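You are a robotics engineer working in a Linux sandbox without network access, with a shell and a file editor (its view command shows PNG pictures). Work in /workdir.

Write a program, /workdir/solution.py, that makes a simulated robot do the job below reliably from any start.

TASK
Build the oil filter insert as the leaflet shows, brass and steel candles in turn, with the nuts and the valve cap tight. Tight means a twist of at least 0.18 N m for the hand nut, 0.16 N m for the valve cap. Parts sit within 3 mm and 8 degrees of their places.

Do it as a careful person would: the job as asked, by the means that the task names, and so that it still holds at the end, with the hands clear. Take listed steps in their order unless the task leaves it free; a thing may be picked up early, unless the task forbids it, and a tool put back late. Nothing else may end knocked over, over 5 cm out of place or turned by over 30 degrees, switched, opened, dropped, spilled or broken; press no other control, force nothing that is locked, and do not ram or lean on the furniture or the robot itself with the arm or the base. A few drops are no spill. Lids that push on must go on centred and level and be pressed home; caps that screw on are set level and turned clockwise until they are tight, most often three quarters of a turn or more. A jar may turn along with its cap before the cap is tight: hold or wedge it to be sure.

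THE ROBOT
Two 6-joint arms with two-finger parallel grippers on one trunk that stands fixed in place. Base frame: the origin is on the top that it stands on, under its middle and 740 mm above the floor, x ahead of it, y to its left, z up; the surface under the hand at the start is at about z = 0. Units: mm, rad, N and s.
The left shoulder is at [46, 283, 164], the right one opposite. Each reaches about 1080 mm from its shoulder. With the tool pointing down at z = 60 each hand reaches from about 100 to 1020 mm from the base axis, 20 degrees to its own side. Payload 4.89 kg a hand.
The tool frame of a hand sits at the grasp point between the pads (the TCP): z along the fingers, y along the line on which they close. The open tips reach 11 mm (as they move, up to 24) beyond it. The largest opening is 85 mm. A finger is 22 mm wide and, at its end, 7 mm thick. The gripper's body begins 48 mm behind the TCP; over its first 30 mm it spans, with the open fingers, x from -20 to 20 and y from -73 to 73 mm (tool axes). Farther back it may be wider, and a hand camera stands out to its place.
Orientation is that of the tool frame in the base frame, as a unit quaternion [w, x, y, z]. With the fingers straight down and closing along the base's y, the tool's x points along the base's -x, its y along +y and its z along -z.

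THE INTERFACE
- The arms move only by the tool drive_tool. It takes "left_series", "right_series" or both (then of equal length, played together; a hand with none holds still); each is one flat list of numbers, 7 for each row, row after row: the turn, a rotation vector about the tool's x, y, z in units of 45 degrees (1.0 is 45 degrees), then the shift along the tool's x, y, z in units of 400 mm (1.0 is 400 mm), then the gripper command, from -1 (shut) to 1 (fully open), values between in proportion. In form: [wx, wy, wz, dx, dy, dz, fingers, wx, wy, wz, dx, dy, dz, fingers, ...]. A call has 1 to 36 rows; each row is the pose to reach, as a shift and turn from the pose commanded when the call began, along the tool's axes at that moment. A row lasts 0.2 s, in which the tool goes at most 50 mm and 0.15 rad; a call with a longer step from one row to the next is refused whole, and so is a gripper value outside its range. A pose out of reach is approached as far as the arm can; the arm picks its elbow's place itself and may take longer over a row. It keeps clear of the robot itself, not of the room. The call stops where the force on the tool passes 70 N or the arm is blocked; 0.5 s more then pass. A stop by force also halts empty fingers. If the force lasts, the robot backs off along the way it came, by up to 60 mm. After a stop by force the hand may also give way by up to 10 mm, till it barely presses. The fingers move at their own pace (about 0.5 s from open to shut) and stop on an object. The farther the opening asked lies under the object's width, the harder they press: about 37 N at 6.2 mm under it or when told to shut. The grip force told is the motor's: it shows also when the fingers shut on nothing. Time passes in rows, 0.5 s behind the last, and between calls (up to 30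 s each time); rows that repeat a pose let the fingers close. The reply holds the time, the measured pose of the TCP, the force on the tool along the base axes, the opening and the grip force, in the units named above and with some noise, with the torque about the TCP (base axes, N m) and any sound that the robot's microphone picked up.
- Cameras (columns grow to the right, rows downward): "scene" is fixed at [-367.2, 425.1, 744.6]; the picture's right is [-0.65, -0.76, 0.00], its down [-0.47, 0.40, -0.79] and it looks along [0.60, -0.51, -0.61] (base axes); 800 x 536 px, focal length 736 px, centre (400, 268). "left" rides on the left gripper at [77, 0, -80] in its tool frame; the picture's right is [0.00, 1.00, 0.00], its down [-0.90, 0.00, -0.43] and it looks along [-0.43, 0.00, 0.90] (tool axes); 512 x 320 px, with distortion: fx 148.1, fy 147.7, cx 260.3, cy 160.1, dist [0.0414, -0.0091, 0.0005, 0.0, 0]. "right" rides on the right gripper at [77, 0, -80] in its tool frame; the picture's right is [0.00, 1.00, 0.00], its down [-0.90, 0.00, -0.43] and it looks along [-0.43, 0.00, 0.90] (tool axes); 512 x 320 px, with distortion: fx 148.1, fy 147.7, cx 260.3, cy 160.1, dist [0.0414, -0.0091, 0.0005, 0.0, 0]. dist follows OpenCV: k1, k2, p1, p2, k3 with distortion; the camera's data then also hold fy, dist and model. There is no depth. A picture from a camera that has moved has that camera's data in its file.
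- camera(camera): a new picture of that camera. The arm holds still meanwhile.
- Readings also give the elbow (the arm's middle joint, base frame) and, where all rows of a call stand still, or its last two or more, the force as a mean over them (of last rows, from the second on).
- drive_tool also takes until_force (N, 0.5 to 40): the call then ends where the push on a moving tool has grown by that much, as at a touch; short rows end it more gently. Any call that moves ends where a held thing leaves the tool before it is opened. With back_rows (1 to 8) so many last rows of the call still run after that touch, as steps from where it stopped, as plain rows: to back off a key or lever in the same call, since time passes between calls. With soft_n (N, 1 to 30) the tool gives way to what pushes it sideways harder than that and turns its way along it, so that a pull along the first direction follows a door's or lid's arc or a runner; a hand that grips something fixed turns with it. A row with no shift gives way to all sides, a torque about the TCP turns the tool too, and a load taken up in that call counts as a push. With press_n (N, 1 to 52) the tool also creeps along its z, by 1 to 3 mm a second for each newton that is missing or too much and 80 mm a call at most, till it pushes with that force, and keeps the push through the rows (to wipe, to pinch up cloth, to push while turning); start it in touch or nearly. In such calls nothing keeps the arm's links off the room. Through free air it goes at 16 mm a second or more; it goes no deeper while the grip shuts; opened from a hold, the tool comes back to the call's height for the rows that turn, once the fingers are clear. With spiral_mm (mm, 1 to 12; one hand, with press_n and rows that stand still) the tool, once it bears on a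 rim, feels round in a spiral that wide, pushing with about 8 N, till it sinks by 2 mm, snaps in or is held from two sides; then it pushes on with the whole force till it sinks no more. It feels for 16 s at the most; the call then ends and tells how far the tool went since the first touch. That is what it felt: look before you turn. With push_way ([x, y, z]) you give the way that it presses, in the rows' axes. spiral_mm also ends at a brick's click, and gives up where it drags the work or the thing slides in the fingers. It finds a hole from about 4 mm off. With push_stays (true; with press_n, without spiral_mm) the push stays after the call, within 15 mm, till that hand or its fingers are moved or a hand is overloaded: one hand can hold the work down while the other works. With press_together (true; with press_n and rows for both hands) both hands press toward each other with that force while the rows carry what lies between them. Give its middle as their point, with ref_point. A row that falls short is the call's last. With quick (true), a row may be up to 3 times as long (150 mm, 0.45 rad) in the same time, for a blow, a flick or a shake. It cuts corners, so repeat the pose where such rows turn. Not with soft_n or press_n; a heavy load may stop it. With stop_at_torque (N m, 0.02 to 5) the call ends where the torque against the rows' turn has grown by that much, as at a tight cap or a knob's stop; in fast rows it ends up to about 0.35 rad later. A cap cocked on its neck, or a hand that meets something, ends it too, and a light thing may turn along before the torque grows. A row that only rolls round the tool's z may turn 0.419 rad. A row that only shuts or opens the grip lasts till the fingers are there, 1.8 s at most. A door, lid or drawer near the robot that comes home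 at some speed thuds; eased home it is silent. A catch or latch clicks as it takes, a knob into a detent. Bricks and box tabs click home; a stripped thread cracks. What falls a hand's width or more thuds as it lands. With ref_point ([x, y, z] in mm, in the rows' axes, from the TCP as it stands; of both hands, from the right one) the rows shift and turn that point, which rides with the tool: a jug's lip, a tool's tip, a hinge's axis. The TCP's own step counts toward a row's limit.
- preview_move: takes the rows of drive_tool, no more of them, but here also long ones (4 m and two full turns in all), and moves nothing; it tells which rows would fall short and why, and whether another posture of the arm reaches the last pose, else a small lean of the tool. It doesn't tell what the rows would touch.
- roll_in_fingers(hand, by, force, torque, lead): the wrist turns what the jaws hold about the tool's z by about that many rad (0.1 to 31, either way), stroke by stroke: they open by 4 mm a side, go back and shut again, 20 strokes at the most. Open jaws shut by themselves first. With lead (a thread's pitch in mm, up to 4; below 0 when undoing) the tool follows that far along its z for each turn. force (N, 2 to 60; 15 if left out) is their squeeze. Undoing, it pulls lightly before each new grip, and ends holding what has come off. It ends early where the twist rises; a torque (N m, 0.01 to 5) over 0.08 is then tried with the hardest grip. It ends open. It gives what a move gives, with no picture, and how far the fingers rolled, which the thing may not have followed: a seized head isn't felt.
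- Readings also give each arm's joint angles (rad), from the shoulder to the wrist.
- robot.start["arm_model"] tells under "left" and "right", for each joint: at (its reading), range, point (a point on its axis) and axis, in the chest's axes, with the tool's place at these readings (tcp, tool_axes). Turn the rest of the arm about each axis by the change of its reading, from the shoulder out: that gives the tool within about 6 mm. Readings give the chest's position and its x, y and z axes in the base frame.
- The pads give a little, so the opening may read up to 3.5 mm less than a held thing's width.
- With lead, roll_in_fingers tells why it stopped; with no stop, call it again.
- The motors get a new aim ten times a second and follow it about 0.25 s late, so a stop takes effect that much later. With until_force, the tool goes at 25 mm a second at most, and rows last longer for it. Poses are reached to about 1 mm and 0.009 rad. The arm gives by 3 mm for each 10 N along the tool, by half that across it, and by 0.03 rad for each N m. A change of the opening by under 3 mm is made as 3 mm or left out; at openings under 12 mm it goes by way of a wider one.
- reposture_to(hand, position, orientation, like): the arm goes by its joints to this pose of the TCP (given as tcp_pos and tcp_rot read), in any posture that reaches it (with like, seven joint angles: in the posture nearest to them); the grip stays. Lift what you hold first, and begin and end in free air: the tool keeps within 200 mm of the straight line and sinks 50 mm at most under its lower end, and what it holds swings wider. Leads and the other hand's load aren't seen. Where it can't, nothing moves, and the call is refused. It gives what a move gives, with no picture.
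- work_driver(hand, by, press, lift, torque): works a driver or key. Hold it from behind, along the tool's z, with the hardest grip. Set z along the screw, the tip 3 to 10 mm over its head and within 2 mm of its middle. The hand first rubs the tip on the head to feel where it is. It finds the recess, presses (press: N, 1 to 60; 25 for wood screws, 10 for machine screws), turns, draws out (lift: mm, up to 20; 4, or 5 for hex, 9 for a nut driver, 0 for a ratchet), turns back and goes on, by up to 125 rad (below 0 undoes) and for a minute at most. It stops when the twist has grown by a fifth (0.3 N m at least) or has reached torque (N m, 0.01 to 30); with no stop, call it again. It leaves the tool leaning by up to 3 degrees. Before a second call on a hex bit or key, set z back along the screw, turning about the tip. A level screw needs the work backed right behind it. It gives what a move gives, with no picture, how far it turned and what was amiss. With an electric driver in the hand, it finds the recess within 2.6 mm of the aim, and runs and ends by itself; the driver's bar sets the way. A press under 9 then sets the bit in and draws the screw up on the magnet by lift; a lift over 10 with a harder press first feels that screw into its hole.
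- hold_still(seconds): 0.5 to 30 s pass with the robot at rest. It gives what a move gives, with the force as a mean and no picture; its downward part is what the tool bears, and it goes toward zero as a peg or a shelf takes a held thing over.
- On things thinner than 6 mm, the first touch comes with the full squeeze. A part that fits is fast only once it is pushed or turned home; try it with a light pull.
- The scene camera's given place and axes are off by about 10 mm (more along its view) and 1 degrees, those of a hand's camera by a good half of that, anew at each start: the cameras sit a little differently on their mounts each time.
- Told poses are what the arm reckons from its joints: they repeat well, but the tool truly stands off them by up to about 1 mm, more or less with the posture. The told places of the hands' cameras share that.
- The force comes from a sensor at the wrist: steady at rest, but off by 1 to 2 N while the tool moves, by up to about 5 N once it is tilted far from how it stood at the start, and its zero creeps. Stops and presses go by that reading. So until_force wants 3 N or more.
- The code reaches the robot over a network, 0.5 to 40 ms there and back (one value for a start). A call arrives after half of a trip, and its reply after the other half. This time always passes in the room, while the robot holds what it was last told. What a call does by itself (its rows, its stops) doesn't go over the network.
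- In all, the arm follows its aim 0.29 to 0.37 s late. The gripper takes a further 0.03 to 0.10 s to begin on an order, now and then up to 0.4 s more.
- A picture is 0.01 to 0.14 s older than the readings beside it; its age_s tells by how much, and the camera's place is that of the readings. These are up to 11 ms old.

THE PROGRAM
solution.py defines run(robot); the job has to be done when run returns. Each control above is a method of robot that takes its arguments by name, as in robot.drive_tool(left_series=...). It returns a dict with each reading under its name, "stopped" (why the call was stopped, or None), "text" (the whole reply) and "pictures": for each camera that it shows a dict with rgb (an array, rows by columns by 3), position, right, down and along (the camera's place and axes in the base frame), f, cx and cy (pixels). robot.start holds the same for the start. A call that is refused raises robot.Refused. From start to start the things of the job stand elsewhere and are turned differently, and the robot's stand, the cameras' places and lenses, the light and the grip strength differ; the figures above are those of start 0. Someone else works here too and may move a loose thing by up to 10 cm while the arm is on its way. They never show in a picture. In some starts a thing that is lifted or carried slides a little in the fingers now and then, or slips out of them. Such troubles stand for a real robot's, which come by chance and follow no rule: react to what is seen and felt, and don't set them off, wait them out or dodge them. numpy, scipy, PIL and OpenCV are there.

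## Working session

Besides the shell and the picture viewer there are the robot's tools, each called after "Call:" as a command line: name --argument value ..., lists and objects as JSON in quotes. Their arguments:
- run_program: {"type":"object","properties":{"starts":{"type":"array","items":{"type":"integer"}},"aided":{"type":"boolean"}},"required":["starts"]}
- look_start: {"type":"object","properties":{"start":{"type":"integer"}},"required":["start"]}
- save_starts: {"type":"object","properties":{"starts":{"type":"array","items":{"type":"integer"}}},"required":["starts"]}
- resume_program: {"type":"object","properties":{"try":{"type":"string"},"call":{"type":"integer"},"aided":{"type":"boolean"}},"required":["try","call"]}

Start 0 reads:
clock: 0.0
left_tcp_pos: [506.6, 239.7, 343.0]
left_tcp_rot: [0.0, 0.0, 1.0, 0.0]
left_wrist_force: [0.0, 0.0, 0.0]
left_moment: [0.0, 0.0, 0.0]
left_width: 85.2
left_finger_force: 0.0
left_joint angles: [0.101, -0.068, 0.0, 1.646, 1.578, 1.569, 0.101]
left_elbow: [30.1, 416.0, 588.0]
right_tcp_pos: [523.4, -202.8, 318.4]
right_tcp_rot: [0.001, 0.002, 1.0, 0.0]
right_wrist_force: [0.0, 0.0, 0.0]
right_moment: [0.0, 0.0, 0.0]
right_width: 85.2
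right_finger_force: 0.1
right_joint angles: [0.173, 0.007, 0.0, 1.637, 1.644, 1.571, 0.176]
right_elbow: [61.0, -413.0, 588.9]
chest position: [-0.1, -0.0, 164.0]
chest axes: [[1.0, -0.0002, 0.0], [0.0002, 1.0, 0.0], [0.0, 0.0, 1.0]]
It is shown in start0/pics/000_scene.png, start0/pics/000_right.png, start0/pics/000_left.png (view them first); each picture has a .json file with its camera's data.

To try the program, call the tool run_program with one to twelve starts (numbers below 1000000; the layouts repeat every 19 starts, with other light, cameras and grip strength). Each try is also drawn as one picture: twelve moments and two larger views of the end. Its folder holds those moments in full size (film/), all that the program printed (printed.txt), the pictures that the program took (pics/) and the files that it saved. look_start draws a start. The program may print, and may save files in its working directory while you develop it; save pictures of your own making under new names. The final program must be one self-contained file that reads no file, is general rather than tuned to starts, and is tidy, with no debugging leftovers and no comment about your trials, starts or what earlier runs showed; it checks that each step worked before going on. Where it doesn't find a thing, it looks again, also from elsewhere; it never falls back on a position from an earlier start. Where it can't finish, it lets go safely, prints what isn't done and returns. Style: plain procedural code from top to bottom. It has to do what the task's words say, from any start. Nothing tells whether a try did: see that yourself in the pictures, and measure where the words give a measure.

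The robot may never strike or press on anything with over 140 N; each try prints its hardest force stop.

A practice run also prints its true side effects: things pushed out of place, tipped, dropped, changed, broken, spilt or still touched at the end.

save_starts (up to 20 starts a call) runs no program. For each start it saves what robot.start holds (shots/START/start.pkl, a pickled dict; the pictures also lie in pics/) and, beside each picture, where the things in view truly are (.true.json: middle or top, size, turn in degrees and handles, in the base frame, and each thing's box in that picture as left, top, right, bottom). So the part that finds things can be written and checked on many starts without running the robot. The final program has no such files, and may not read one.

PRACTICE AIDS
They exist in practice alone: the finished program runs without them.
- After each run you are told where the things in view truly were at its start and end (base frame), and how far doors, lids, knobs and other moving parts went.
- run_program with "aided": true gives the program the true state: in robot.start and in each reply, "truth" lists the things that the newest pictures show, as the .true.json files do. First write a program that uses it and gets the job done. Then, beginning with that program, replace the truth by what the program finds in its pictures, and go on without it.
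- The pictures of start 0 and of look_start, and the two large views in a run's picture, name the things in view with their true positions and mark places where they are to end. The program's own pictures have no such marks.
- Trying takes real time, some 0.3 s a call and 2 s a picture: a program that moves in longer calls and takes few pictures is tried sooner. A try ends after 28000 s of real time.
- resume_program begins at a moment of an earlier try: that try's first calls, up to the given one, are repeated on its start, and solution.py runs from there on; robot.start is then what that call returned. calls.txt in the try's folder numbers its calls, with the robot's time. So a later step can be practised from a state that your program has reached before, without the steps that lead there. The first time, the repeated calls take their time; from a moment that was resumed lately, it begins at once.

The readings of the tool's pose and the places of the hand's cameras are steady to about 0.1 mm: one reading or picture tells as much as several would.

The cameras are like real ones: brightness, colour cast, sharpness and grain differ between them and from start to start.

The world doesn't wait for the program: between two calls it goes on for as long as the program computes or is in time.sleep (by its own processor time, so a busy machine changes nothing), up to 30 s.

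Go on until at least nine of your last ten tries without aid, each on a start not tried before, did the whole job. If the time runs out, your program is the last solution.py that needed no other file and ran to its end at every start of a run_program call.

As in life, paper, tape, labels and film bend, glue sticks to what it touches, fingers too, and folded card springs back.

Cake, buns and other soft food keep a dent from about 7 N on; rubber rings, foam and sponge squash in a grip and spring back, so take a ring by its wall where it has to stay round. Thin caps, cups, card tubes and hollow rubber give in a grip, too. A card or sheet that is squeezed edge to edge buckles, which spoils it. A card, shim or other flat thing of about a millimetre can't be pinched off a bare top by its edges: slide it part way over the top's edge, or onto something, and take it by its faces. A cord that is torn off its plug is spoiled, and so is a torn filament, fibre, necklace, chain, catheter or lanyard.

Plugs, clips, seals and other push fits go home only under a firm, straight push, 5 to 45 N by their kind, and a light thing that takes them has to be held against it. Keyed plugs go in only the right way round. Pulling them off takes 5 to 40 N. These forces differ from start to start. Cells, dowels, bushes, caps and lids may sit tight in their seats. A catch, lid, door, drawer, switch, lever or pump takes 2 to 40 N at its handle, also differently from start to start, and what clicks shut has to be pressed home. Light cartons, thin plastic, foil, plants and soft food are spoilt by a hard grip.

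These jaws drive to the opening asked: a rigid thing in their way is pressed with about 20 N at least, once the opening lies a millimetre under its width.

```bash
cd /workdir; ls -laR . | head -50; cat start0/pics/*.json; nproc; free -g; python3 -c "import cv2, scipy, numpy; print(cv2.__version__, scipy.__version__, numpy.__version__)"
```

```text
.:
total 16
drwxr-xr-x  4 agent agent 4096 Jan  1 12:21 .
drwxr-xr-x 22 root  root  4096 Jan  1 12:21 ..
drwxr-xr-x  2 agent agent 4096 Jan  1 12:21 pics
drwxr-xr-x  3 agent agent 4096 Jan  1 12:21 start0

./pics:
total 8
drwxr-xr-x 2 agent agent 4096 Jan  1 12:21 .
drwxr-xr-x 4 agent agent 4096 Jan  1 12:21 ..

./start0:
total 12
drwxr-xr-x 3 agent agent 4096 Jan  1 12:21 .
drwxr-xr-x 4 agent agent 4096 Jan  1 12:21 ..
drwxr-xr-x 2 agent agent 4096 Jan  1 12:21 pics

./start0/pics:
total 1112
drwxr-xr-x 2 agent agent   4096 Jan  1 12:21 .
drwxr-xr-x 3 agent agent   4096 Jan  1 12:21 ..
-rw-r--r-- 1 agent agent    261 Jan  1  1970 000_left.json
-rw-r--r-- 1 agent agent 270008 Jan  1  1970 000_left.png
-rw-r--r-- 1 agent agent    267 Jan  1  1970 000_right.json
-rw-r--r-- 1 agent agent 233038 Jan  1  1970 000_right.png
-rw-r--r-- 1 agent agent    195 Jan  1  1970 000_scene.json
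-rw-r--r-- 1 agent agent 610988 Jan  1  1970 000_scene.png
{"position": [430.6, 239.2, 422.6], "right": [0.0004, 1.0, -0.0007], "down": [0.9028, 0.0, 0.43], "along": [0.43, -0.0008, -0.9028], "f": 148.1, "cx": 260.3, "cy": 160.1, "fy": 147.7, "dist": [0.0414, -0.0091, 0.0005, 0.0, 0], "model": "radial", "age_s": 0.116}{"position": [447.3, -201.6, 398.2], "right": [0.0033, 1.0, 0.0002], "down": [0.9019, -0.0031, 0.432], "along": [0.432, -0.0013, -0.9019], "f": 148.1, "cx": 260.3, "cy": 160.1, "fy": 147.7, "dist": [0.0414, -0.0091, 0.0005, 0.0, 0], "model": "radial", "age_s": 0.111}{"position": [-367.2, 425.1, 744.6], "right": [-0.6502, -0.7598, 0.0], "down": [-0.4663, 0.399, -0.7895], "along": [0.5999, -0.5133, -0.6137], "f": 736.3, "cx": 400.0, "cy": 268.0, "age_s": 0.11}2
               total        used        free      shared  buff/cache   available
Mem:               3           0           3           0           0           3
Swap:              0           0           0
4.12.0 1.16.1 2.3.5
```

View /workdir/start0/pics/000_scene.png

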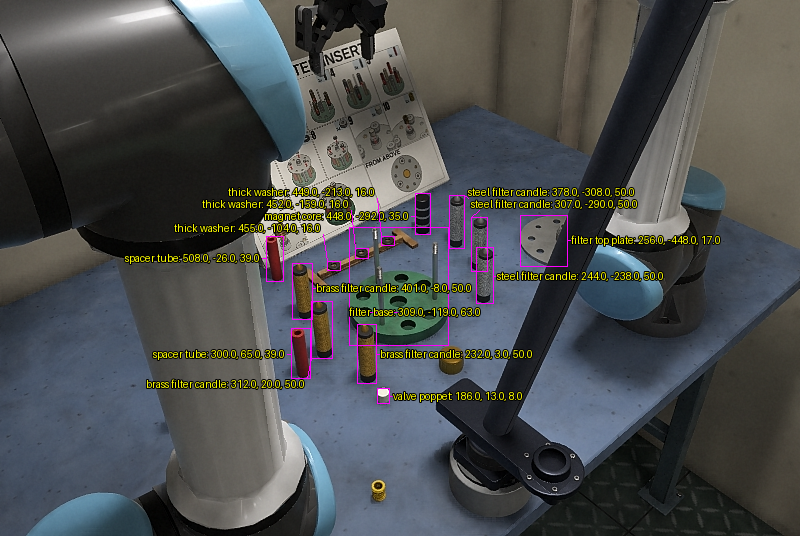

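View /workdir/start0/pics/000_right.png

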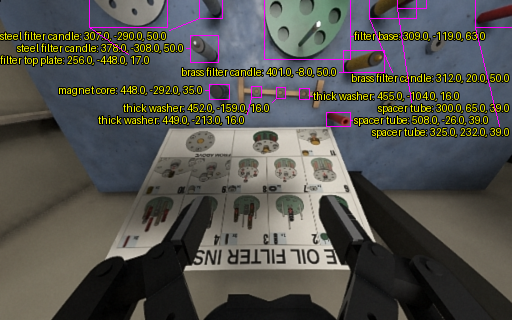

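View /workdir/start0/pics/000_left.png

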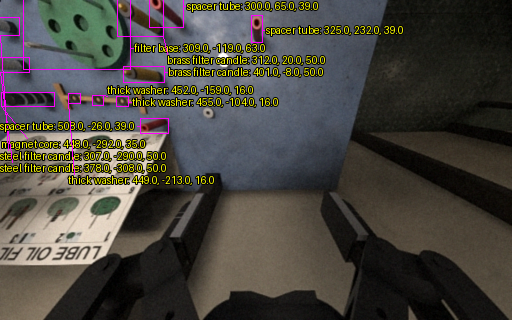

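Call:
save_starts --starts '[0,1,2,3,4,5,6,7,8,9,10,11,12,13,14,15,16,17,18]'

```text
shots/0: start.pkl, pics/000_scene.true.json, pics/000_right.true.json, pics/000_left.true.json
shots/1: start.pkl, pics/000_scene.true.json, pics/000_right.true.json, pics/000_left.true.json
shots/2: start.pkl, pics/000_scene.true.json, pics/000_right.true.json, pics/000_left.true.json
shots/3: start.pkl, pics/000_scene.true.json, pics/000_right.true.json, pics/000_left.true.json
shots/4: start.pkl, pics/000_scene.true.json, pics/000_right.true.json, pics/000_left.true.json
shots/5: start.pkl, pics/000_scene.true.json, pics/000_right.true.json, pics/000_left.true.json
shots/6: start.pkl, pics/000_scene.true.json, pics/000_right.true.json, pics/000_left.true.json
shots/7: start.pkl, pics/000_scene.true.json, pics/000_right.true.json, pics/000_left.true.json
shots/8: start.pkl, pics/000_scene.true.json, pics/000_right.true.json, pics/000_left.true.json
shots/9: start.pkl, pics/000_scene.true.json, pics/000_right.true.json, pics/000_left.true.json
shots/10: start.pkl, pics/000_scene.true.json, pics/000_right.true.json, pics/000_left.true.json
shots/11: start.pkl, pics/000_scene.true.json, pics/000_right.true.json, pics/000_left.true.json
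shots/12: start.pkl, pics/000_scene.true.json, pics/000_right.true.json, pics/000_left.true.json
shots/13: start.pkl, pics/000_scene.true.json, pics/000_right.true.json, pics/000_left.true.json
shots/14: start.pkl, pics/000_scene.true.json, pics/000_right.true.json, pics/000_left.true.json
shots/15: start.pkl, pics/000_scene.true.json, pics/000_right.true.json, pics/000_left.true.json
shots/16: start.pkl, pics/000_scene.true.json, pics/000_right.true.json, pics/000_left.true.json
shots/17: start.pkl, pics/000_scene.true.json, pics/000_right.true.json, pics/000_left.true.json
shots/18: start.pkl, pics/000_scene.true.json, pics/000_right.true.json, pics/000_left.true.json
```

Call:
look_start --start 1

```text
clock: 0.0
left_tcp_pos: [535.1, 167.7, 270.4]
left_tcp_rot: [-0.001, 0.0, 1.0, 0.0]
left_wrist_force: [0.0, 0.0, 0.0]
left_moment: [0.0, 0.0, 0.0]
left_width: 85.2
left_finger_force: 0.0
left_joint angles: [0.236, 0.086, 0.0, 1.677, 1.761, 1.571, 0.236]
left_elbow: [94.0, 405.1, 587.0]
right_tcp_pos: [532.3, -360.6, 290.2]
right_tcp_rot: [0.0, 0.0, 1.0, 0.0]
right_wrist_force: [0.0, 0.0, 0.0]
right_moment: [0.0, 0.0, 0.0]
right_width: 85.2
right_finger_force: 0.0
right_joint angles: [-0.161, -0.073, 0.0, 1.787, 1.714, 1.571, -0.159]
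right_elbow: [29.9, -408.0, 587.9]
chest position: [0.1, 0.1, 164.1]
chest axes: [[1.0, 0.0, 0.0], [0.0, 1.0, 0.0], [0.0, 0.0, 1.0]]
pictures: runs/002_start1/pics/000_scene.png, runs/002_start1/pics/000_right.png, runs/002_start1/pics/000_left.png
```

```bash
cd /workdir; ls -R shots/0 runs; cat shots/0/pics/000_scene.true.json; echo; cat shots/0/pics/000_left.true.json; python3 -c "
import pickle
d=pickle.load(open('shots/0/start.pkl','rb'))
for k,v in d.items():
    if k=='pictures':
        for c,p in v.items(): print(c,{a:(b if a!='rgb' else b.shape) for a,b in p.items()})
    else: print(k,v)
"
```

```text
runs:
002_start1

runs/002_start1:
pics

runs/002_start1/pics:
000_left.json
000_left.png
000_right.json
000_right.png
000_scene.json
000_scene.png

shots/0:
pics
start.pkl

shots/0/pics:
000_left.json
000_left.png
000_left.true.json
000_right.json
000_right.png
000_right.true.json
000_scene.json
000_scene.png
000_scene.true.json
{"time_s": 0.0, "things": [{"name": "filter base", "centre": [309.0, -119.0, 63.0], "size": [150.0, 152.0, 127.0], "yaw": -96.0, "tilt": 0, "foot_top_z": [0.0, 127.0], "box": [349, 227, 448, 345]}, {"name": "magnet core", "centre": [448.0, -292.0, 35.0], "size": [26.0, 26.0, 70.0], "yaw": 142.0, "tilt": 0, "foot_top_z": [0.0, 70.0], "box": [415, 193, 430, 234]}, {"name": "brass filter candle", "centre": [232.0, 3.0, 50.0], "size": [22.0, 22.0, 99.0], "yaw": -91.0, "tilt": 0, "foot_top_z": [0.0, 99.0], "box": [357, 324, 376, 383]}, {"name": "steel filter candle", "centre": [307.0, -290.0, 50.0], "size": [22.0, 22.0, 99.0], "yaw": -99.0, "tilt": 0, "foot_top_z": [0.0, 99.0], "box": [471, 217, 487, 271]}, {"name": "brass filter candle", "centre": [312.0, 20.0, 50.0], "size": [22.0, 22.0, 99.0], "yaw": -65.0, "tilt": 0, "foot_top_z": [0.0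, 99.0], "box": [311, 301, 332, 358]}, {"name": "steel filter candle", "centre": [244.0, -238.0, 50.0], "size": [22.0, 22.0, 99.0], "yaw": -105.0, "tilt": 0, "foot_top_z": [0.0, 99.0], "box": [476, 247, 493, 303]}, {"name": "brass filter candle", "centre": [401.0, -8.0, 50.0], "size": [22.0, 22.0, 99.0], "yaw": -94.0, "tilt": 0, "foot_top_z": [0.0, 99.0], "box": [292, 263, 312, 319]}, {"name": "steel filter candle", "centre": [378.0, -308.0, 50.0], "size": [22.0, 22.0, 99.0], "yaw": -68.0, "tilt": 0, "foot_top_z": [0.0, 99.0], "box": [449, 195, 464, 248]}, {"name": "spacer tube", "centre": [508.0, -26.0, 39.0], "size": [18.0, 18.0, 78.0], "yaw": -118.0, "tilt": 0, "foot_top_z": [0.0, 78.0], "box": [266, 236, 283, 281]}, {"name": "thick washer", "centre": [455.0, -104.0, 16.0], "size": [22.0, 22.0, 4.0], "yaw": -93.0, "tilt": 0, "foot_top_z": [14.0, 18.0], "box": [327, 261, 340, 270]}, {"name": "spacer tube", "centre": [300.0, 65.0, 39.0], "size": [18.0, 18.0, 78.0], "yaw": -61.0, "tilt": 0, "foot_top_z": [0.0, 78.0], "box": [291, 328, 310, 378]}, {"name": "thick washer", "centre": [452.0, -159.0, 16.0], "size": [22.0, 22.0, 4.0], "yaw": -93.0, "tilt": 0, "foot_top_z": [14.0, 18.0], "box": [355, 248, 368, 258]}, {"name": "spacer tube", "centre": [325.0, 232.0, 39.0], "size": [18.0, 18.0, 78.0], "yaw": -96.0, "tilt": 0, "foot_top_z": [0.0, 78.0]}, {"name": "thick washer", "centre": [449.0, -213.0, 16.0], "size": [22.0, 22.0, 4.0], "yaw": -93.0, "tilt": 0, "foot_top_z": [14.0, 18.0], "box": [381, 236, 394, 245]}, {"name": "filter top plate", "centre": [256.0, -448.0, 17.0], "size": [150.0, 152.0, 34.0], "yaw": 154.0, "tilt": 0, "foot_top_z": [0.0, 34.0], "box": [520, 215, 567, 266]}, {"name": "valve poppet", "centre": [186.0, 13.0, 8.0], "size": [16.0, 16.0, 16.0], "yaw": -67.0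, "tilt": 0, "foot_top_z": [0.0, 16.0], "box": [377, 388, 389, 403]}]}
{"time_s": 0.0, "things": [{"name": "filter base", "centre": [309.0, -119.0, 63.0], "size": [150.0, 152.0, 127.0], "yaw": -96.0, "tilt": 0, "foot_top_z": [0.0, 127.0], "box": [23, -7, 130, 69]}, {"name": "magnet core", "centre": [448.0, -292.0, 35.0], "size": [26.0, 26.0, 70.0], "yaw": 142.0, "tilt": 0, "foot_top_z": [0.0, 70.0], "box": [1, 92, 54, 106]}, {"name": "brass filter candle", "centre": [232.0, 3.0, 50.0], "size": [22.0, 22.0, 99.0], "yaw": -91.0, "tilt": 0, "foot_top_z": [0.0, 99.0]}, {"name": "steel filter candle", "centre": [307.0, -290.0, 50.0], "size": [22.0, 22.0, 99.0], "yaw": -99.0, "tilt": 0, "foot_top_z": [0.0, 99.0], "box": [-3, 17, 19, 35]}, {"name": "brass filter candle", "centre": [312.0, 20.0, 50.0], "size": [22.0, 22.0, 99.0], "yaw": -65.0, "tilt": 0, "foot_top_z": [0.0, 99.0], "box": [117, -1, 163, 36]}, {"name": "steel filter candle", "centre": [244.0, -238.0, 50.0], "size": [22.0, 22.0, 99.0], "yaw": -105.0, "tilt": 0, "foot_top_z": [0.0, 99.0]}, {"name": "brass filter candle", "centre": [401.0, -8.0, 50.0], "size": [22.0, 22.0, 99.0], "yaw": -94.0, "tilt": 0, "foot_top_z": [0.0, 99.0], "box": [123, 66, 164, 82]}, {"name": "steel filter candle", "centre": [378.0, -308.0, 50.0], "size": [22.0, 22.0, 99.0], "yaw": -68.0, "tilt": 0, "foot_top_z": [0.0, 99.0], "box": [-5, 57, 29, 72]}, {"name": "spacer tube", "centre": [508.0, -26.0, 39.0], "size": [18.0, 18.0, 78.0], "yaw": -118.0, "tilt": 0, "foot_top_z": [0.0, 78.0], "box": [140, 118, 168, 133]}, {"name": "thick washer", "centre": [455.0, -104.0, 16.0], "size": [22.0, 22.0, 4.0], "yaw": -93.0, "tilt": 0, "foot_top_z": [14.0, 18.0], "box": [116, 96, 128, 106]}, {"name": "spacer tube", "centre": [300.0, 65.0, 39.0], "size": [18.0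, 18.0, 78.0], "yaw": -61.0, "tilt": 0, "foot_top_z": [0.0, 78.0], "box": [149, -6, 183, 27]}, {"name": "thick washer", "centre": [452.0, -159.0, 16.0], "size": [22.0, 22.0, 4.0], "yaw": -93.0, "tilt": 0, "foot_top_z": [14.0, 18.0], "box": [92, 95, 103, 105]}, {"name": "spacer tube", "centre": [325.0, 232.0, 39.0], "size": [18.0, 18.0, 78.0], "yaw": -96.0, "tilt": 0, "foot_top_z": [0.0, 78.0], "box": [251, 15, 262, 42]}, {"name": "thick washer", "centre": [449.0, -213.0, 16.0], "size": [22.0, 22.0, 4.0], "yaw": -93.0, "tilt": 0, "foot_top_z": [14.0, 18.0], "box": [68, 93, 80, 103]}, {"name": "filter top plate", "centre": [256.0, -448.0, 17.0], "size": [150.0, 152.0, 34.0], "yaw": 154.0, "tilt": 0, "foot_top_z": [0.0, 34.0]}, {"name": "valve poppet", "centre": [186.0, 13.0, 8.0], "size": [16.0, 16.0, 16.0], "yaw": -67.0, "tilt": 0, "foot_top_z": [0.0, 16.0]}]}stopped None
text clock: 0.0
left_tcp_pos: [506.6, 239.7, 343.0]
left_tcp_rot: [0.0, 0.0, 1.0, 0.0]
left_wrist_force: [0.0, 0.0, 0.0]
left_moment: [0.0, 0.0, 0.0]
left_width: 85.2
left_finger_force: 0.0
left_joint angles: [0.101, -0.068, 0.0, 1.646, 1.578, 1.569, 0.101]
left_elbow: [30.1, 416.0, 588.0]
right_tcp_pos: [523.4, -202.8, 318.4]
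right_tcp_rot: [0.001, 0.002, 1.0, 0.0]
right_wrist_force: [0.0, 0.0, 0.0]
right_moment: [0.0, 0.0, 0.0]
right_width: 85.2
right_finger_force: 0.1
right_joint angles: [0.173, 0.007, 0.0, 1.637, 1.644, 1.571, 0.176]
right_elbow: [61.0, -413.0, 588.9]
chest position: [-0.1, -0.0, 164.0]
chest axes: [[1.0, -0.0002, 0.0], [0.0002, 1.0, 0.0], [0.0, 0.0, 1.0]]
clock 0.0
left_tcp_pos [506.6, 239.7, 343.0]
left_tcp_rot [0.0, 0.0, 1.0, 0.0]
left_wrist_force [0.0, 0.0, 0.0]
left_moment [0.0, 0.0, 0.0]
left_width 85.2
left_finger_force 0.0
left_joint angles [0.101, -0.068, 0.0, 1.646, 1.578, 1.569, 0.101]
left_elbow [30.1, 416.0, 588.0]
right_tcp_pos [523.4, -202.8, 318.4]
right_tcp_rot [0.001, 0.002, 1.0, 0.0]
right_wrist_force [0.0, 0.0, 0.0]
right_moment [0.0, 0.0, 0.0]
right_width 85.2
right_finger_force 0.1
right_joint angles [0.173, 0.007, 0.0, 1.637, 1.644, 1.571, 0.176]
right_elbow [61.0, -413.0, 588.9]
chest position [-0.1, -0.0, 164.0]
chest axes [[1.0, -0.0002, 0.0], [0.0002, 1.0, 0.0], [0.0, 0.0, 1.0]]
scene {'position': array([-367.2,  425.1,  744.6]), 'right': array([-0.6502, -0.7598,  0.    ]), 'down': array([-0.4663,  0.399 , -0.7895]), 'along': array([ 0.5999, -0.5133, -0.6137]), 'f': 736.3, 'cx': 400.0, 'cy': 268.0, 'age_s': 0.11, 'rgb': (536, 800, 3)}
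right {'position': array([ 447.3, -201.6,  398.2]), 'right': array([3.3e-03, 1.0e+00, 2.0e-04]), 'down': array([ 0.9019, -0.0031,  0.432 ]), 'along': array([ 0.432 , -0.0013, -0.9019]), 'f': 148.1, 'cx': 260.3, 'cy': 160.1, 'fy': 147.7, 'dist': array([ 0.0414, -0.0091,  0.0005,  0.    ,  0.    ]), 'model': 'radial', 'age_s': 0.111, 'rgb': (320, 512, 3)}
left {'position': array([430.6, 239.2, 422.6]), 'right': array([ 4.e-04,  1.e+00, -7.e-04]), 'down': array([0.9028, 0.    , 0.43  ]), 'along': array([ 4.300e-01, -8.000e-04, -9.028e-01]), 'f': 148.1, 'cx': 260.3, 'cy': 160.1, 'fy': 147.7, 'dist': array([ 0.0414, -0.0091,  0.0005,  0.    ,  0.    ]), 'model': 'radial', 'age_s': 0.116, 'rgb': (320, 512, 3)}
arm_model {'left': {'at': [0.10123, -0.06842, 0.0, 1.64672, 1.5776, 1.56992, 0.10123], 'range': [[-2.96706, 2.96706], [-1.65806, 1.95477], [0.0, 0.0], [0.03491, 2.86234], [-1.15192, 4.76475], [-2.96706, 2.96706], [-3.05433, 3.05433]], 'point': [[60.0, 420.0, 0.0], [46.0, 282.7, 0.0], [46.0, 282.7, 0.0], [30.4, 416.0, 424.0], [420.3, 376.3, 421.1], [407.5, 250.0, 421.1], [506.9, 239.8, 321.1]], 'axis': [[0.0, 0.0, -1.0], [0.1011, 0.9949, 0.0], [0.0, 0.0, 0.0], [0.1011, 0.9949, 0.0], [-0.1011, -0.9949, 0.0], [0.9949, -0.1011, -0.0007], [0.0008, 0.0008, 1.0]], 'slides': [False, False, False, False, False, False, False], 'tcp': [506.8, 239.7, 179.0], 'tool_axes': [[-1.0, 0.0, 0.0008], [0.0, 1.0, -0.0008], [-0.0008, -0.0008, -1.0]]}, 'right': {'at': [0.17349, 0.00646, 0.0, 1.63712, 1.6448, 1.57045, 0.17628], 'range': [[-2.96706, 2.96706], [-1.65806, 1.95477], [0.0, 0.0], [0.03491, 2.86234], [-1.15192, 4.76475], [-2.96706, 2.96706], [-3.05433, 3.05433]], 'point': [[60.0, -420.0, 0.0], [36.2, -284.1, 0.0], [36.2, -284.1, 0.0], [61.5, -412.6, 425.0], [446.6, -345.1, 396.5], [424.7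, -220.0, 396.5], [523.3, -202.7, 296.6]], 'axis': [[0.0, 0.0, 1.0], [-0.1726, 0.985, 0.0], [0.0, 0.0, 0.0], [-0.1726, 0.985, 0.0], [0.1726, -0.985, 0.0], [-0.985, -0.1726, -0.0012], [0.0011, 0.0005, -1.0]], 'slides': [False, False, False, False, False, False, False], 'tcp': [523.5, -202.7, 154.5], 'tool_axes': [[-1.0, 0.0028, -0.0011], [0.0028, 1.0, 0.0005], [0.0011, 0.0005, -1.0]]}}
```

View /workdir/runs/002_start1/pics/000_scene.png

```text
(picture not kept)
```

```bash
cd /workdir; mkdir -p dev; python3 -c "
import pickle, numpy as np, cv2
ims=[]
for s in range(19):
    d=pickle.load(open(f'shots/{s}/start.pkl','rb'))
    p=d['pictures']['scene']
    print(s,p['position'],p['f'],p['rgb'].shape,d['pictures']['left']['f'],d['pictures']['left']['rgb'].shape,d['pictures']['left']['dist'],d['left_tcp_pos'],d['right_tcp_pos'],d['chest position'], d['arm_model']['left']['point'][0])
    im=cv2.resize(p['rgb'][:,:,::-1],(800,536)).copy(); cv2.putText(im,str(s),(10,30),0,1,(0,255,255),2); ims.append(im)
ims.append(ims[0]*0)
for k in range(5):
    a=ims[4*k:4*k+4]
    cv2.imwrite(f'dev/sc{k}.png',np.vstack([np.hstack(a[:2]),np.hstack(a[2:])]))
"
```

```text
0 [-367.2  425.1  744.6] 736.3 (536, 800, 3) 148.1 (320, 512, 3) [ 0.0414 -0.0091  0.0005  0.      0.    ] [506.6, 239.7, 343.0] [523.4, -202.8, 318.4] [-0.1, -0.0, 164.0] [60.0, 420.0, 0.0]
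1 [  83.7 -143.  1055.7] 478.2 (536, 800, 3) 148.1 (320, 512, 3) [ 0.0414 -0.0091  0.0005  0.      0.    ] [535.1, 167.7, 270.4] [532.3, -360.6, 290.2] [0.1, 0.1, 164.1] [60.0, 420.0, 0.0]
2 [  72.1 -117.1 1106.3] 481.9 (536, 800, 3) 148.1 (320, 512, 3) [ 0.0414 -0.0091  0.0005  0.      0.    ] [438.5, 664.3, 308.3] [475.0, 12.7, 286.4] [0.0, 0.1, 163.9] [60.0, 420.0, 0.0]
3 [  77.    47.4 1034.6] 550.9 (536, 800, 3) 148.1 (320, 512, 3) [ 0.0414 -0.0091  0.0005  0.      0.    ] [550.7, 276.1, 301.7] [657.5, -293.2, 282.8] [-0.0, -0.2, 163.9] [60.0, 420.0, 0.0]
4 [ -68.   -71.3 1107.4] 572.5 (536, 800, 3) 148.1 (320, 512, 3) [ 0.0414 -0.0091  0.0005  0.      0.    ] [612.6, 346.9, 279.4] [566.0, -239.9, 296.9] [-0.1, 0.1, 164.1] [60.0, 420.0, 0.0]
5 [-283.8  810.3 1516.5] 736.3 (536, 800, 3) 148.1 (320, 512, 3) [ 0.0414 -0.0091  0.0005  0.      0.    ] [483.3, 356.1, 346.1] [557.8, -61.1, 254.8] [0.1, -0.1, 164.0] [60.0, 420.0, 0.0]
6 [  26.7   75.7 1081.3] 716.1 (536, 800, 3) 148.1 (320, 512, 3) [ 0.0414 -0.0091  0.0005  0.      0.    ] [544.8, 343.1, 332.8] [549.9, -113.8, 337.3] [-0.1, -0.1, 164.2] [60.0, 420.0, 0.0]
7 [ 69.8 463.9 887.1] 736.3 (536, 800, 3) 148.1 (320, 512, 3) [ 0.0414 -0.0091  0.0005  0.      0.    ] [485.2, 359.3, 269.1] [553.9, -88.5, 326.0] [0.0, -0.0, 164.0] [60.0, 420.0, 0.0]
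8 [  69.2 -144.8 1163.1] 644.8 (536, 800, 3) 148.1 (320, 512, 3) [ 0.0414 -0.0091  0.0005  0.      0.    ] [487.7, 349.1, 310.2] [550.9, -107.1, 315.6] [0.1, -0.0, 164.1] [60.0, 420.0, 0.0]
9 [ -88.   -15.2 1058.9] 678.5 (536, 800, 3) 148.1 (320, 512, 3) [ 0.0414 -0.0091  0.0005  0.      0.    ] [509.9, 531.7, 323.5] [474.6, 9.8, 329.6] [0.1, -0.0, 164.0] [60.0, 420.0, 0.0]
10 [  -6.4  -48.8 1109.4] 543.2 (536, 800, 3) 148.1 (320, 512, 3) [ 0.0414 -0.0091  0.0005  0.      0.    ] [582.7, 266.6, 285.5] [521.8, -206.4, 261.0] [-0.0, -0.0, 164.0] [60.0, 420.0, 0.0]
11 [  47.9  197.7 1091.4] 615.0 (536, 800, 3) 148.1 (320, 512, 3) [ 0.0414 -0.0091  0.0005  0.      0.    ] [536.8, 402.0, 333.1] [619.4, -158.6, 261.9] [-0.1, 0.1, 163.9] [60.0, 420.0, 0.0]
12 [ -24.4   60.3 1083. ] 697.4 (536, 800, 3) 148.1 (320, 512, 3) [ 0.0414 -0.0091  0.0005  0.      0.    ] [631.5, 364.5, 294.4] [545.0, -132.8, 314.1] [-0.2, -0.1, 164.1] [60.0, 420.0, 0.0]
13 [ -90.7  104.6 1080.8] 501.4 (536, 800, 3) 148.1 (320, 512, 3) [ 0.0414 -0.0091  0.0005  0.      0.    ] [439.4, 516.1, 346.0] [383.4, 62.2, 318.4] [0.1, 0.3, 164.0] [60.0, 420.0, 0.0]
14 [ 28.7 687.7 478.6] 716.5 (536, 800, 3) 148.1 (320, 512, 3) [ 0.0414 -0.0091  0.0005  0.      0.    ] [548.0, 120.2, 343.3] [595.8, -335.2, 345.3] [0.0, -0.2, 164.0] [60.0, 420.0, 0.0]
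15 [ 47.9 871.1 416. ] 654.5 (536, 800, 3) 148.1 (320, 512, 3) [ 0.0414 -0.0091  0.0005  0.      0.    ] [656.8, 410.5, 280.9] [533.6, -172.8, 280.4] [-0.1, 0.0, 164.0] [60.0, 420.0, 0.0]
16 [ -52.9   69.1 1159.9] 608.5 (536, 800, 3) 148.1 (320, 512, 3) [ 0.0414 -0.0091  0.0005  0.      0.    ] [532.3, 528.3, 349.2] [558.7, -51.1, 280.0] [-0.1, -0.0, 164.1] [60.0, 420.0, 0.0]
17 [  81.4  -98.9 1114. ] 705.2 (536, 800, 3) 148.1 (320, 512, 3) [ 0.0414 -0.0091  0.0005  0.      0.    ] [611.2, 312.4, 248.2] [528.7, -187.7, 351.4] [0.1, 0.0, 163.8] [60.0, 420.0, 0.0]
18 [  45.1  141.4 1082. ] 679.1 (536, 800, 3) 148.1 (320, 512, 3) [ 0.0414 -0.0091  0.0005  0.      0.    ] [467.4, 402.5, 307.2] [555.2, -76.9, 295.9] [-0.0, -0.1, 164.0] [60.0, 420.0, 0.0]
```

View /workdir/dev/sc0.png

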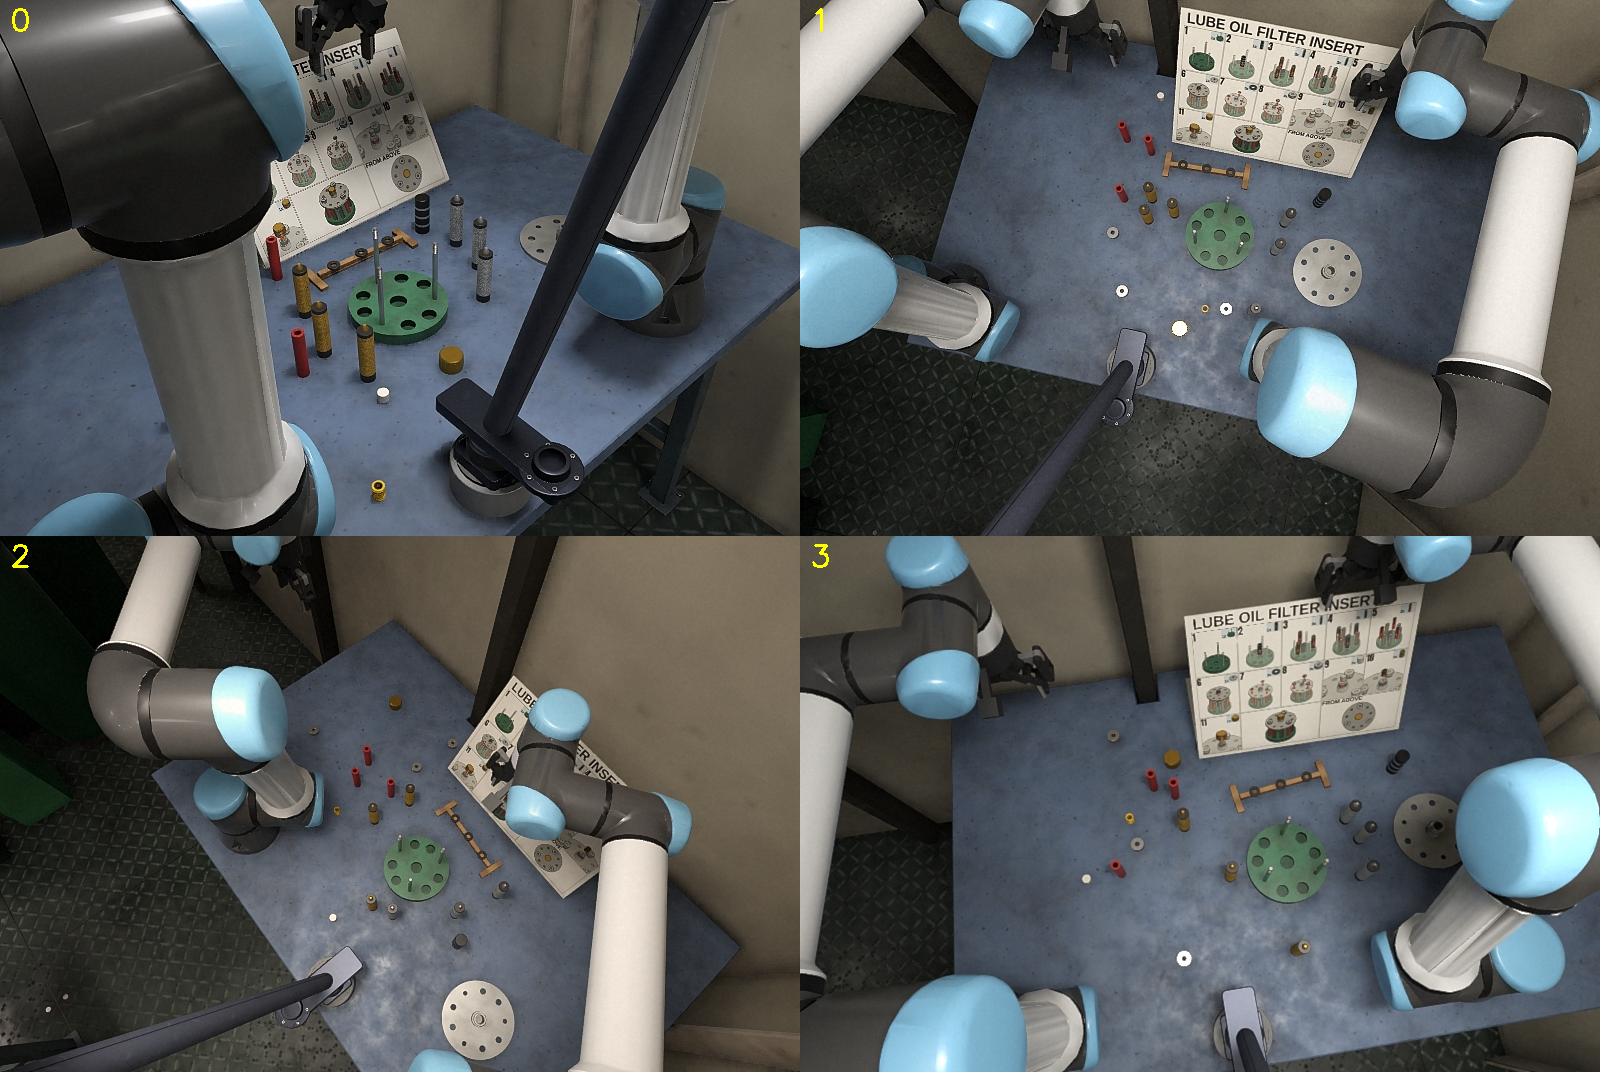

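View /workdir/dev/sc1.png

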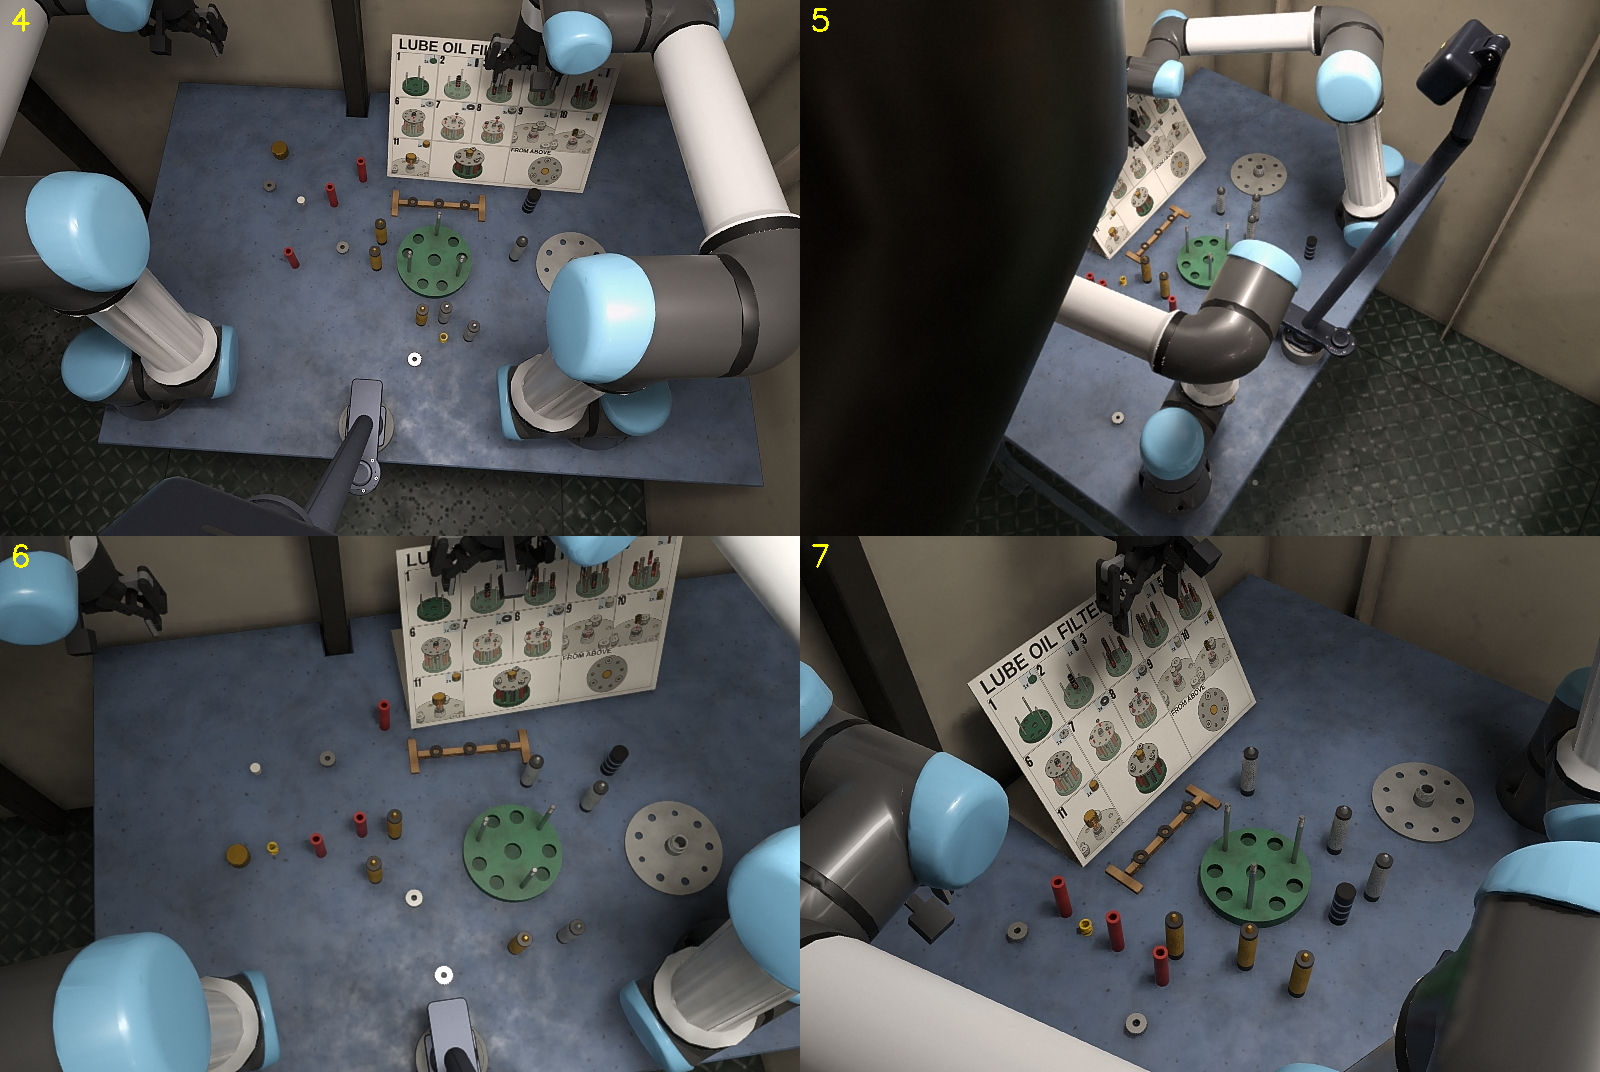

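```bash
cd /workdir; python3 -c "
import json,glob
for s in range(19):
    T={}
    for c in ['scene','left','right']:
        for t in json.load(open(f'shots/{s}/pics/000_{c}.true.json'))['things']:
            T[(t['name'],tuple(t['centre']))]=t
    print('--',s,len(T))
    by={}
    for (n,c),t in T.items(): by.setdefault(n,[]).append(t)
    print('; '.join(n.replace('filter ','')+' '+' '.join('(%d,%d%s)'%(t['centre'][0],t['centre'][1],(',y%d'%t['yaw'] if n in('filter base','filter top plate') else '')) for t in by[n]) for n in sorted(by)))
S={}
for s in range(19):
    for c in ['scene','left','right']:
        for t in json.load(open(f'shots/{s}/pics/000_{c}.true.json'))['things']:
            S.setdefault(t['name'],set()).add((tuple(t['size']),tuple(t['foot_top_z']),t['tilt'],tuple(k for k in t if k not in('name','centre','size','yaw','tilt','foot_top_z','box'))))
for n in S: print(n,S[n])
"
```

```text
-- 0 16
brass candle (232,3) (312,20) (401,-8); base (309,-119,y-96); top plate (256,-448,y154); magnet core (448,-292); spacer tube (508,-26) (300,65) (325,232); steel candle (307,-290) (244,-238) (378,-308); thick washer (455,-104) (452,-159) (449,-213); valve poppet (186,13)
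-- 1 16
brass candle (321,41) (347,-14) (371,43); base (315,-125,y-92); top plate (287,-375,y-91); magnet core (442,-328); spacer tube (480,71) (499,134) (357,106); steel candle (168,-228) (311,-252) (378,-261); thick washer (460,-9) (462,-64) (465,-119); valve poppet (614,79)
-- 2 16
brass candle (168,73) (302,234) (399,216); base (300,75,y3); top plate (191,-253,y-134); magnet core (262,-112); spacer tube (330,339) (389,368) (378,262); steel candle (191,28) (302,-61) (405,-89); thick washer (454,109) (447,54) (440,0); valve poppet (83,108)
-- 3 16
brass candle (121,-124) (275,-28) (387,44); base (282,-138,y-91); top plate (303,-435,y-25); magnet core (443,-393); spacer tube (454,52) (313,177) (478,93); steel candle (238,-274) (309,-289) (352,-272); thick washer (433,-105) (441,-159) (448,-214); valve poppet (311,242)
-- 4 16
brass candle (209,-90) (318,7) (376,0); base (332,-110,y-92); top plate (341,-394,y11); magnet core (469,-304); spacer tube (517,52) (455,108) (312,174); steel candle (216,-133) (183,-185) (356,-274); thick washer (462,-59) (462,-114) (462,-169); valve poppet (453,177)
-- 5 16
brass candle (342,67) (406,55); base (309,-67,y-81); top plate (363,-391,y-43); hand nut (239,383); magnet core (115,-231); spacer tube (293,102) (455,157) (491,159); steel candle (290,-255) (263,-190) (376,-224); thick washer (467,-17) (466,-72) (465,-127); valve spring (450,94)
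-- 6 16
brass candle (139,-122) (341,30) (275,70); base (281,-145,y93); top plate (256,-399,y13); magnet core (401,-330); spacer tube (528,21) (326,148) (350,81); steel candle (144,-198) (397,-193) (343,-280); thick washer (464,-55) (462,-110) (459,-165); valve poppet (477,237)
-- 7 16
brass candle (200,76) (272,84) (354,126); base (333,-28,y-95); top plate (207,-296,y-75); magnet core (210,-47); spacer tube (509,167) (420,164) (344,166); steel candle (190,-104) (271,-141) (432,-154); thick washer (478,44) (478,-10) (477,-65); valve poppet (326,391)
-- 8 16
brass candle (237,-4) (301,20) (299,65); base (283,-122,y-92); top plate (261,-429,y117); magnet core (447,-296); spacer tube (391,96) (453,133) (366,220); steel candle (240,-259) (304,-250) (317,-300); thick washer (414,-106) (420,-161) (427,-215); valve poppet (291,135)
-- 9 16
brass candle (188,108) (280,117) (295,165); base (330,-14,y-97); top plate (187,-273,y-86); magnet core (322,-291); spacer tube (393,95) (489,131) (449,300); steel candle (310,-203) (226,-152) (421,-184); thick washer (465,30) (465,-25) (465,-80); valve poppet (238,222)
-- 10 16
brass candle (271,53) (404,-96) (313,73); base (180,-121,y90); top plate (244,-493,y66); magnet core (323,-69); spacer tube (342,-3) (437,124) (376,244); steel candle (236,-249) (309,-224) (356,-240); thick washer (469,-68) (469,-123) (470,-178); valve poppet (241,136)
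-- 11 16
brass candle (258,48) (330,40) (400,67); base (284,-74,y-96); top plate (320,-353,y-161); magnet core (474,-228); spacer tube (358,171) (498,180) (424,125); steel candle (264,-213) (345,-209) (400,-140); thick washer (461,7) (463,-48) (466,-103); valve poppet (511,124)
-- 12 16
brass candle (144,-33) (310,7) (396,-7); base (326,-136,y-80); top plate (242,-441,y65); magnet core (434,-371); spacer tube (410,66) (341,66) (402,198); steel candle (240,-275) (345,-295) (305,-253); thick washer (466,-104) (469,-159) (472,-214); valve poppet (505,15)
-- 13 16
brass candle (222,227) (352,246) (401,215); base (320,73,y94); top plate (194,-217,y-47); magnet core (468,-126); spacer tube (340,190) (458,362) (557,365); steel candle (144,-5) (290,-63) (404,-86); thick washer (465,130) (465,75) (465,20); valve poppet (162,401)
-- 14 16
brass candle (230,-23) (377,-87) (319,49); base (223,-145,y-92); top plate (241,-479,y153); magnet core (166,-251); spacer tube (489,-11) (370,124) (426,121); steel candle (330,-187) (300,-257) (401,-236); thick washer (474,-132) (475,-187) (475,-242); valve spring (500,24)
-- 15 16
brass candle (264,-44) (294,16) (324,-36); base (336,-148,y-90); top plate (287,-433,y-89); hand nut (521,142); magnet core (455,-357); spacer tube (344,132) (383,172) (292,187); steel candle (312,-288); thick washer (467,-56) (467,-111) (467,-166); valve poppet (224,-4); valve spring (325,337)
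-- 16 16
brass candle (186,59) (283,82) (401,65); base (277,-76,y6); top plate (298,-361,y115); magnet core (479,-235); spacer tube (457,115) (507,160) (458,261); steel candle (165,-189) (262,-202) (375,-221); thick washer (467,-24) (464,-79) (460,-134); valve poppet (408,114)
-- 17 16
brass candle (153,-78) (298,5) (404,-9); base (313,-125,y-91); top plate (350,-484,y173); magnet core (432,-303); spacer tube (381,111) (433,144) (490,160); steel candle (186,-260) (264,-272) (317,-278); thick washer (443,-84) (445,-139) (447,-194); valve poppet (251,82)
-- 18 16
brass candle (215,-113) (261,-3) (359,35); base (334,-129,y-93); top plate (314,-440,y-154); magnet core (463,-265); spacer tube (297,82) (487,113) (322,241); steel candle (252,-306) (313,-287) (415,-288); thick washer (465,-70) (465,-125) (465,-180); valve poppet (572,102)
filter base {((150.0, 152.0, 127.0), (0.0, 127.0), 0, ())}
magnet core {((26.0, 26.0, 70.0), (0.0, 70.0), 0, ())}
brass filter candle {((22.0, 22.0, 99.0), (0.0, 99.0), 0, ())}
steel filter candle {((22.0, 22.0, 99.0), (0.0, 99.0), 0, ())}
spacer tube {((18.0, 18.0, 78.0), (0.0, 78.0), 0, ())}
thick washer {((22.0, 22.0, 4.0), (14.0, 18.0), 0, ())}
filter top plate {((150.0, 152.0, 34.0), (0.0, 34.0), 0, ())}
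valve poppet {((16.0, 16.0, 16.0), (0.0, 16.0), 0, ())}
valve spring {((16.0, 16.0, 20.0), (0.0, 20.0), 0, ())}
hand nut {((26.0, 26.0, 14.0), (0.0, 14.0), 0, ())}
```

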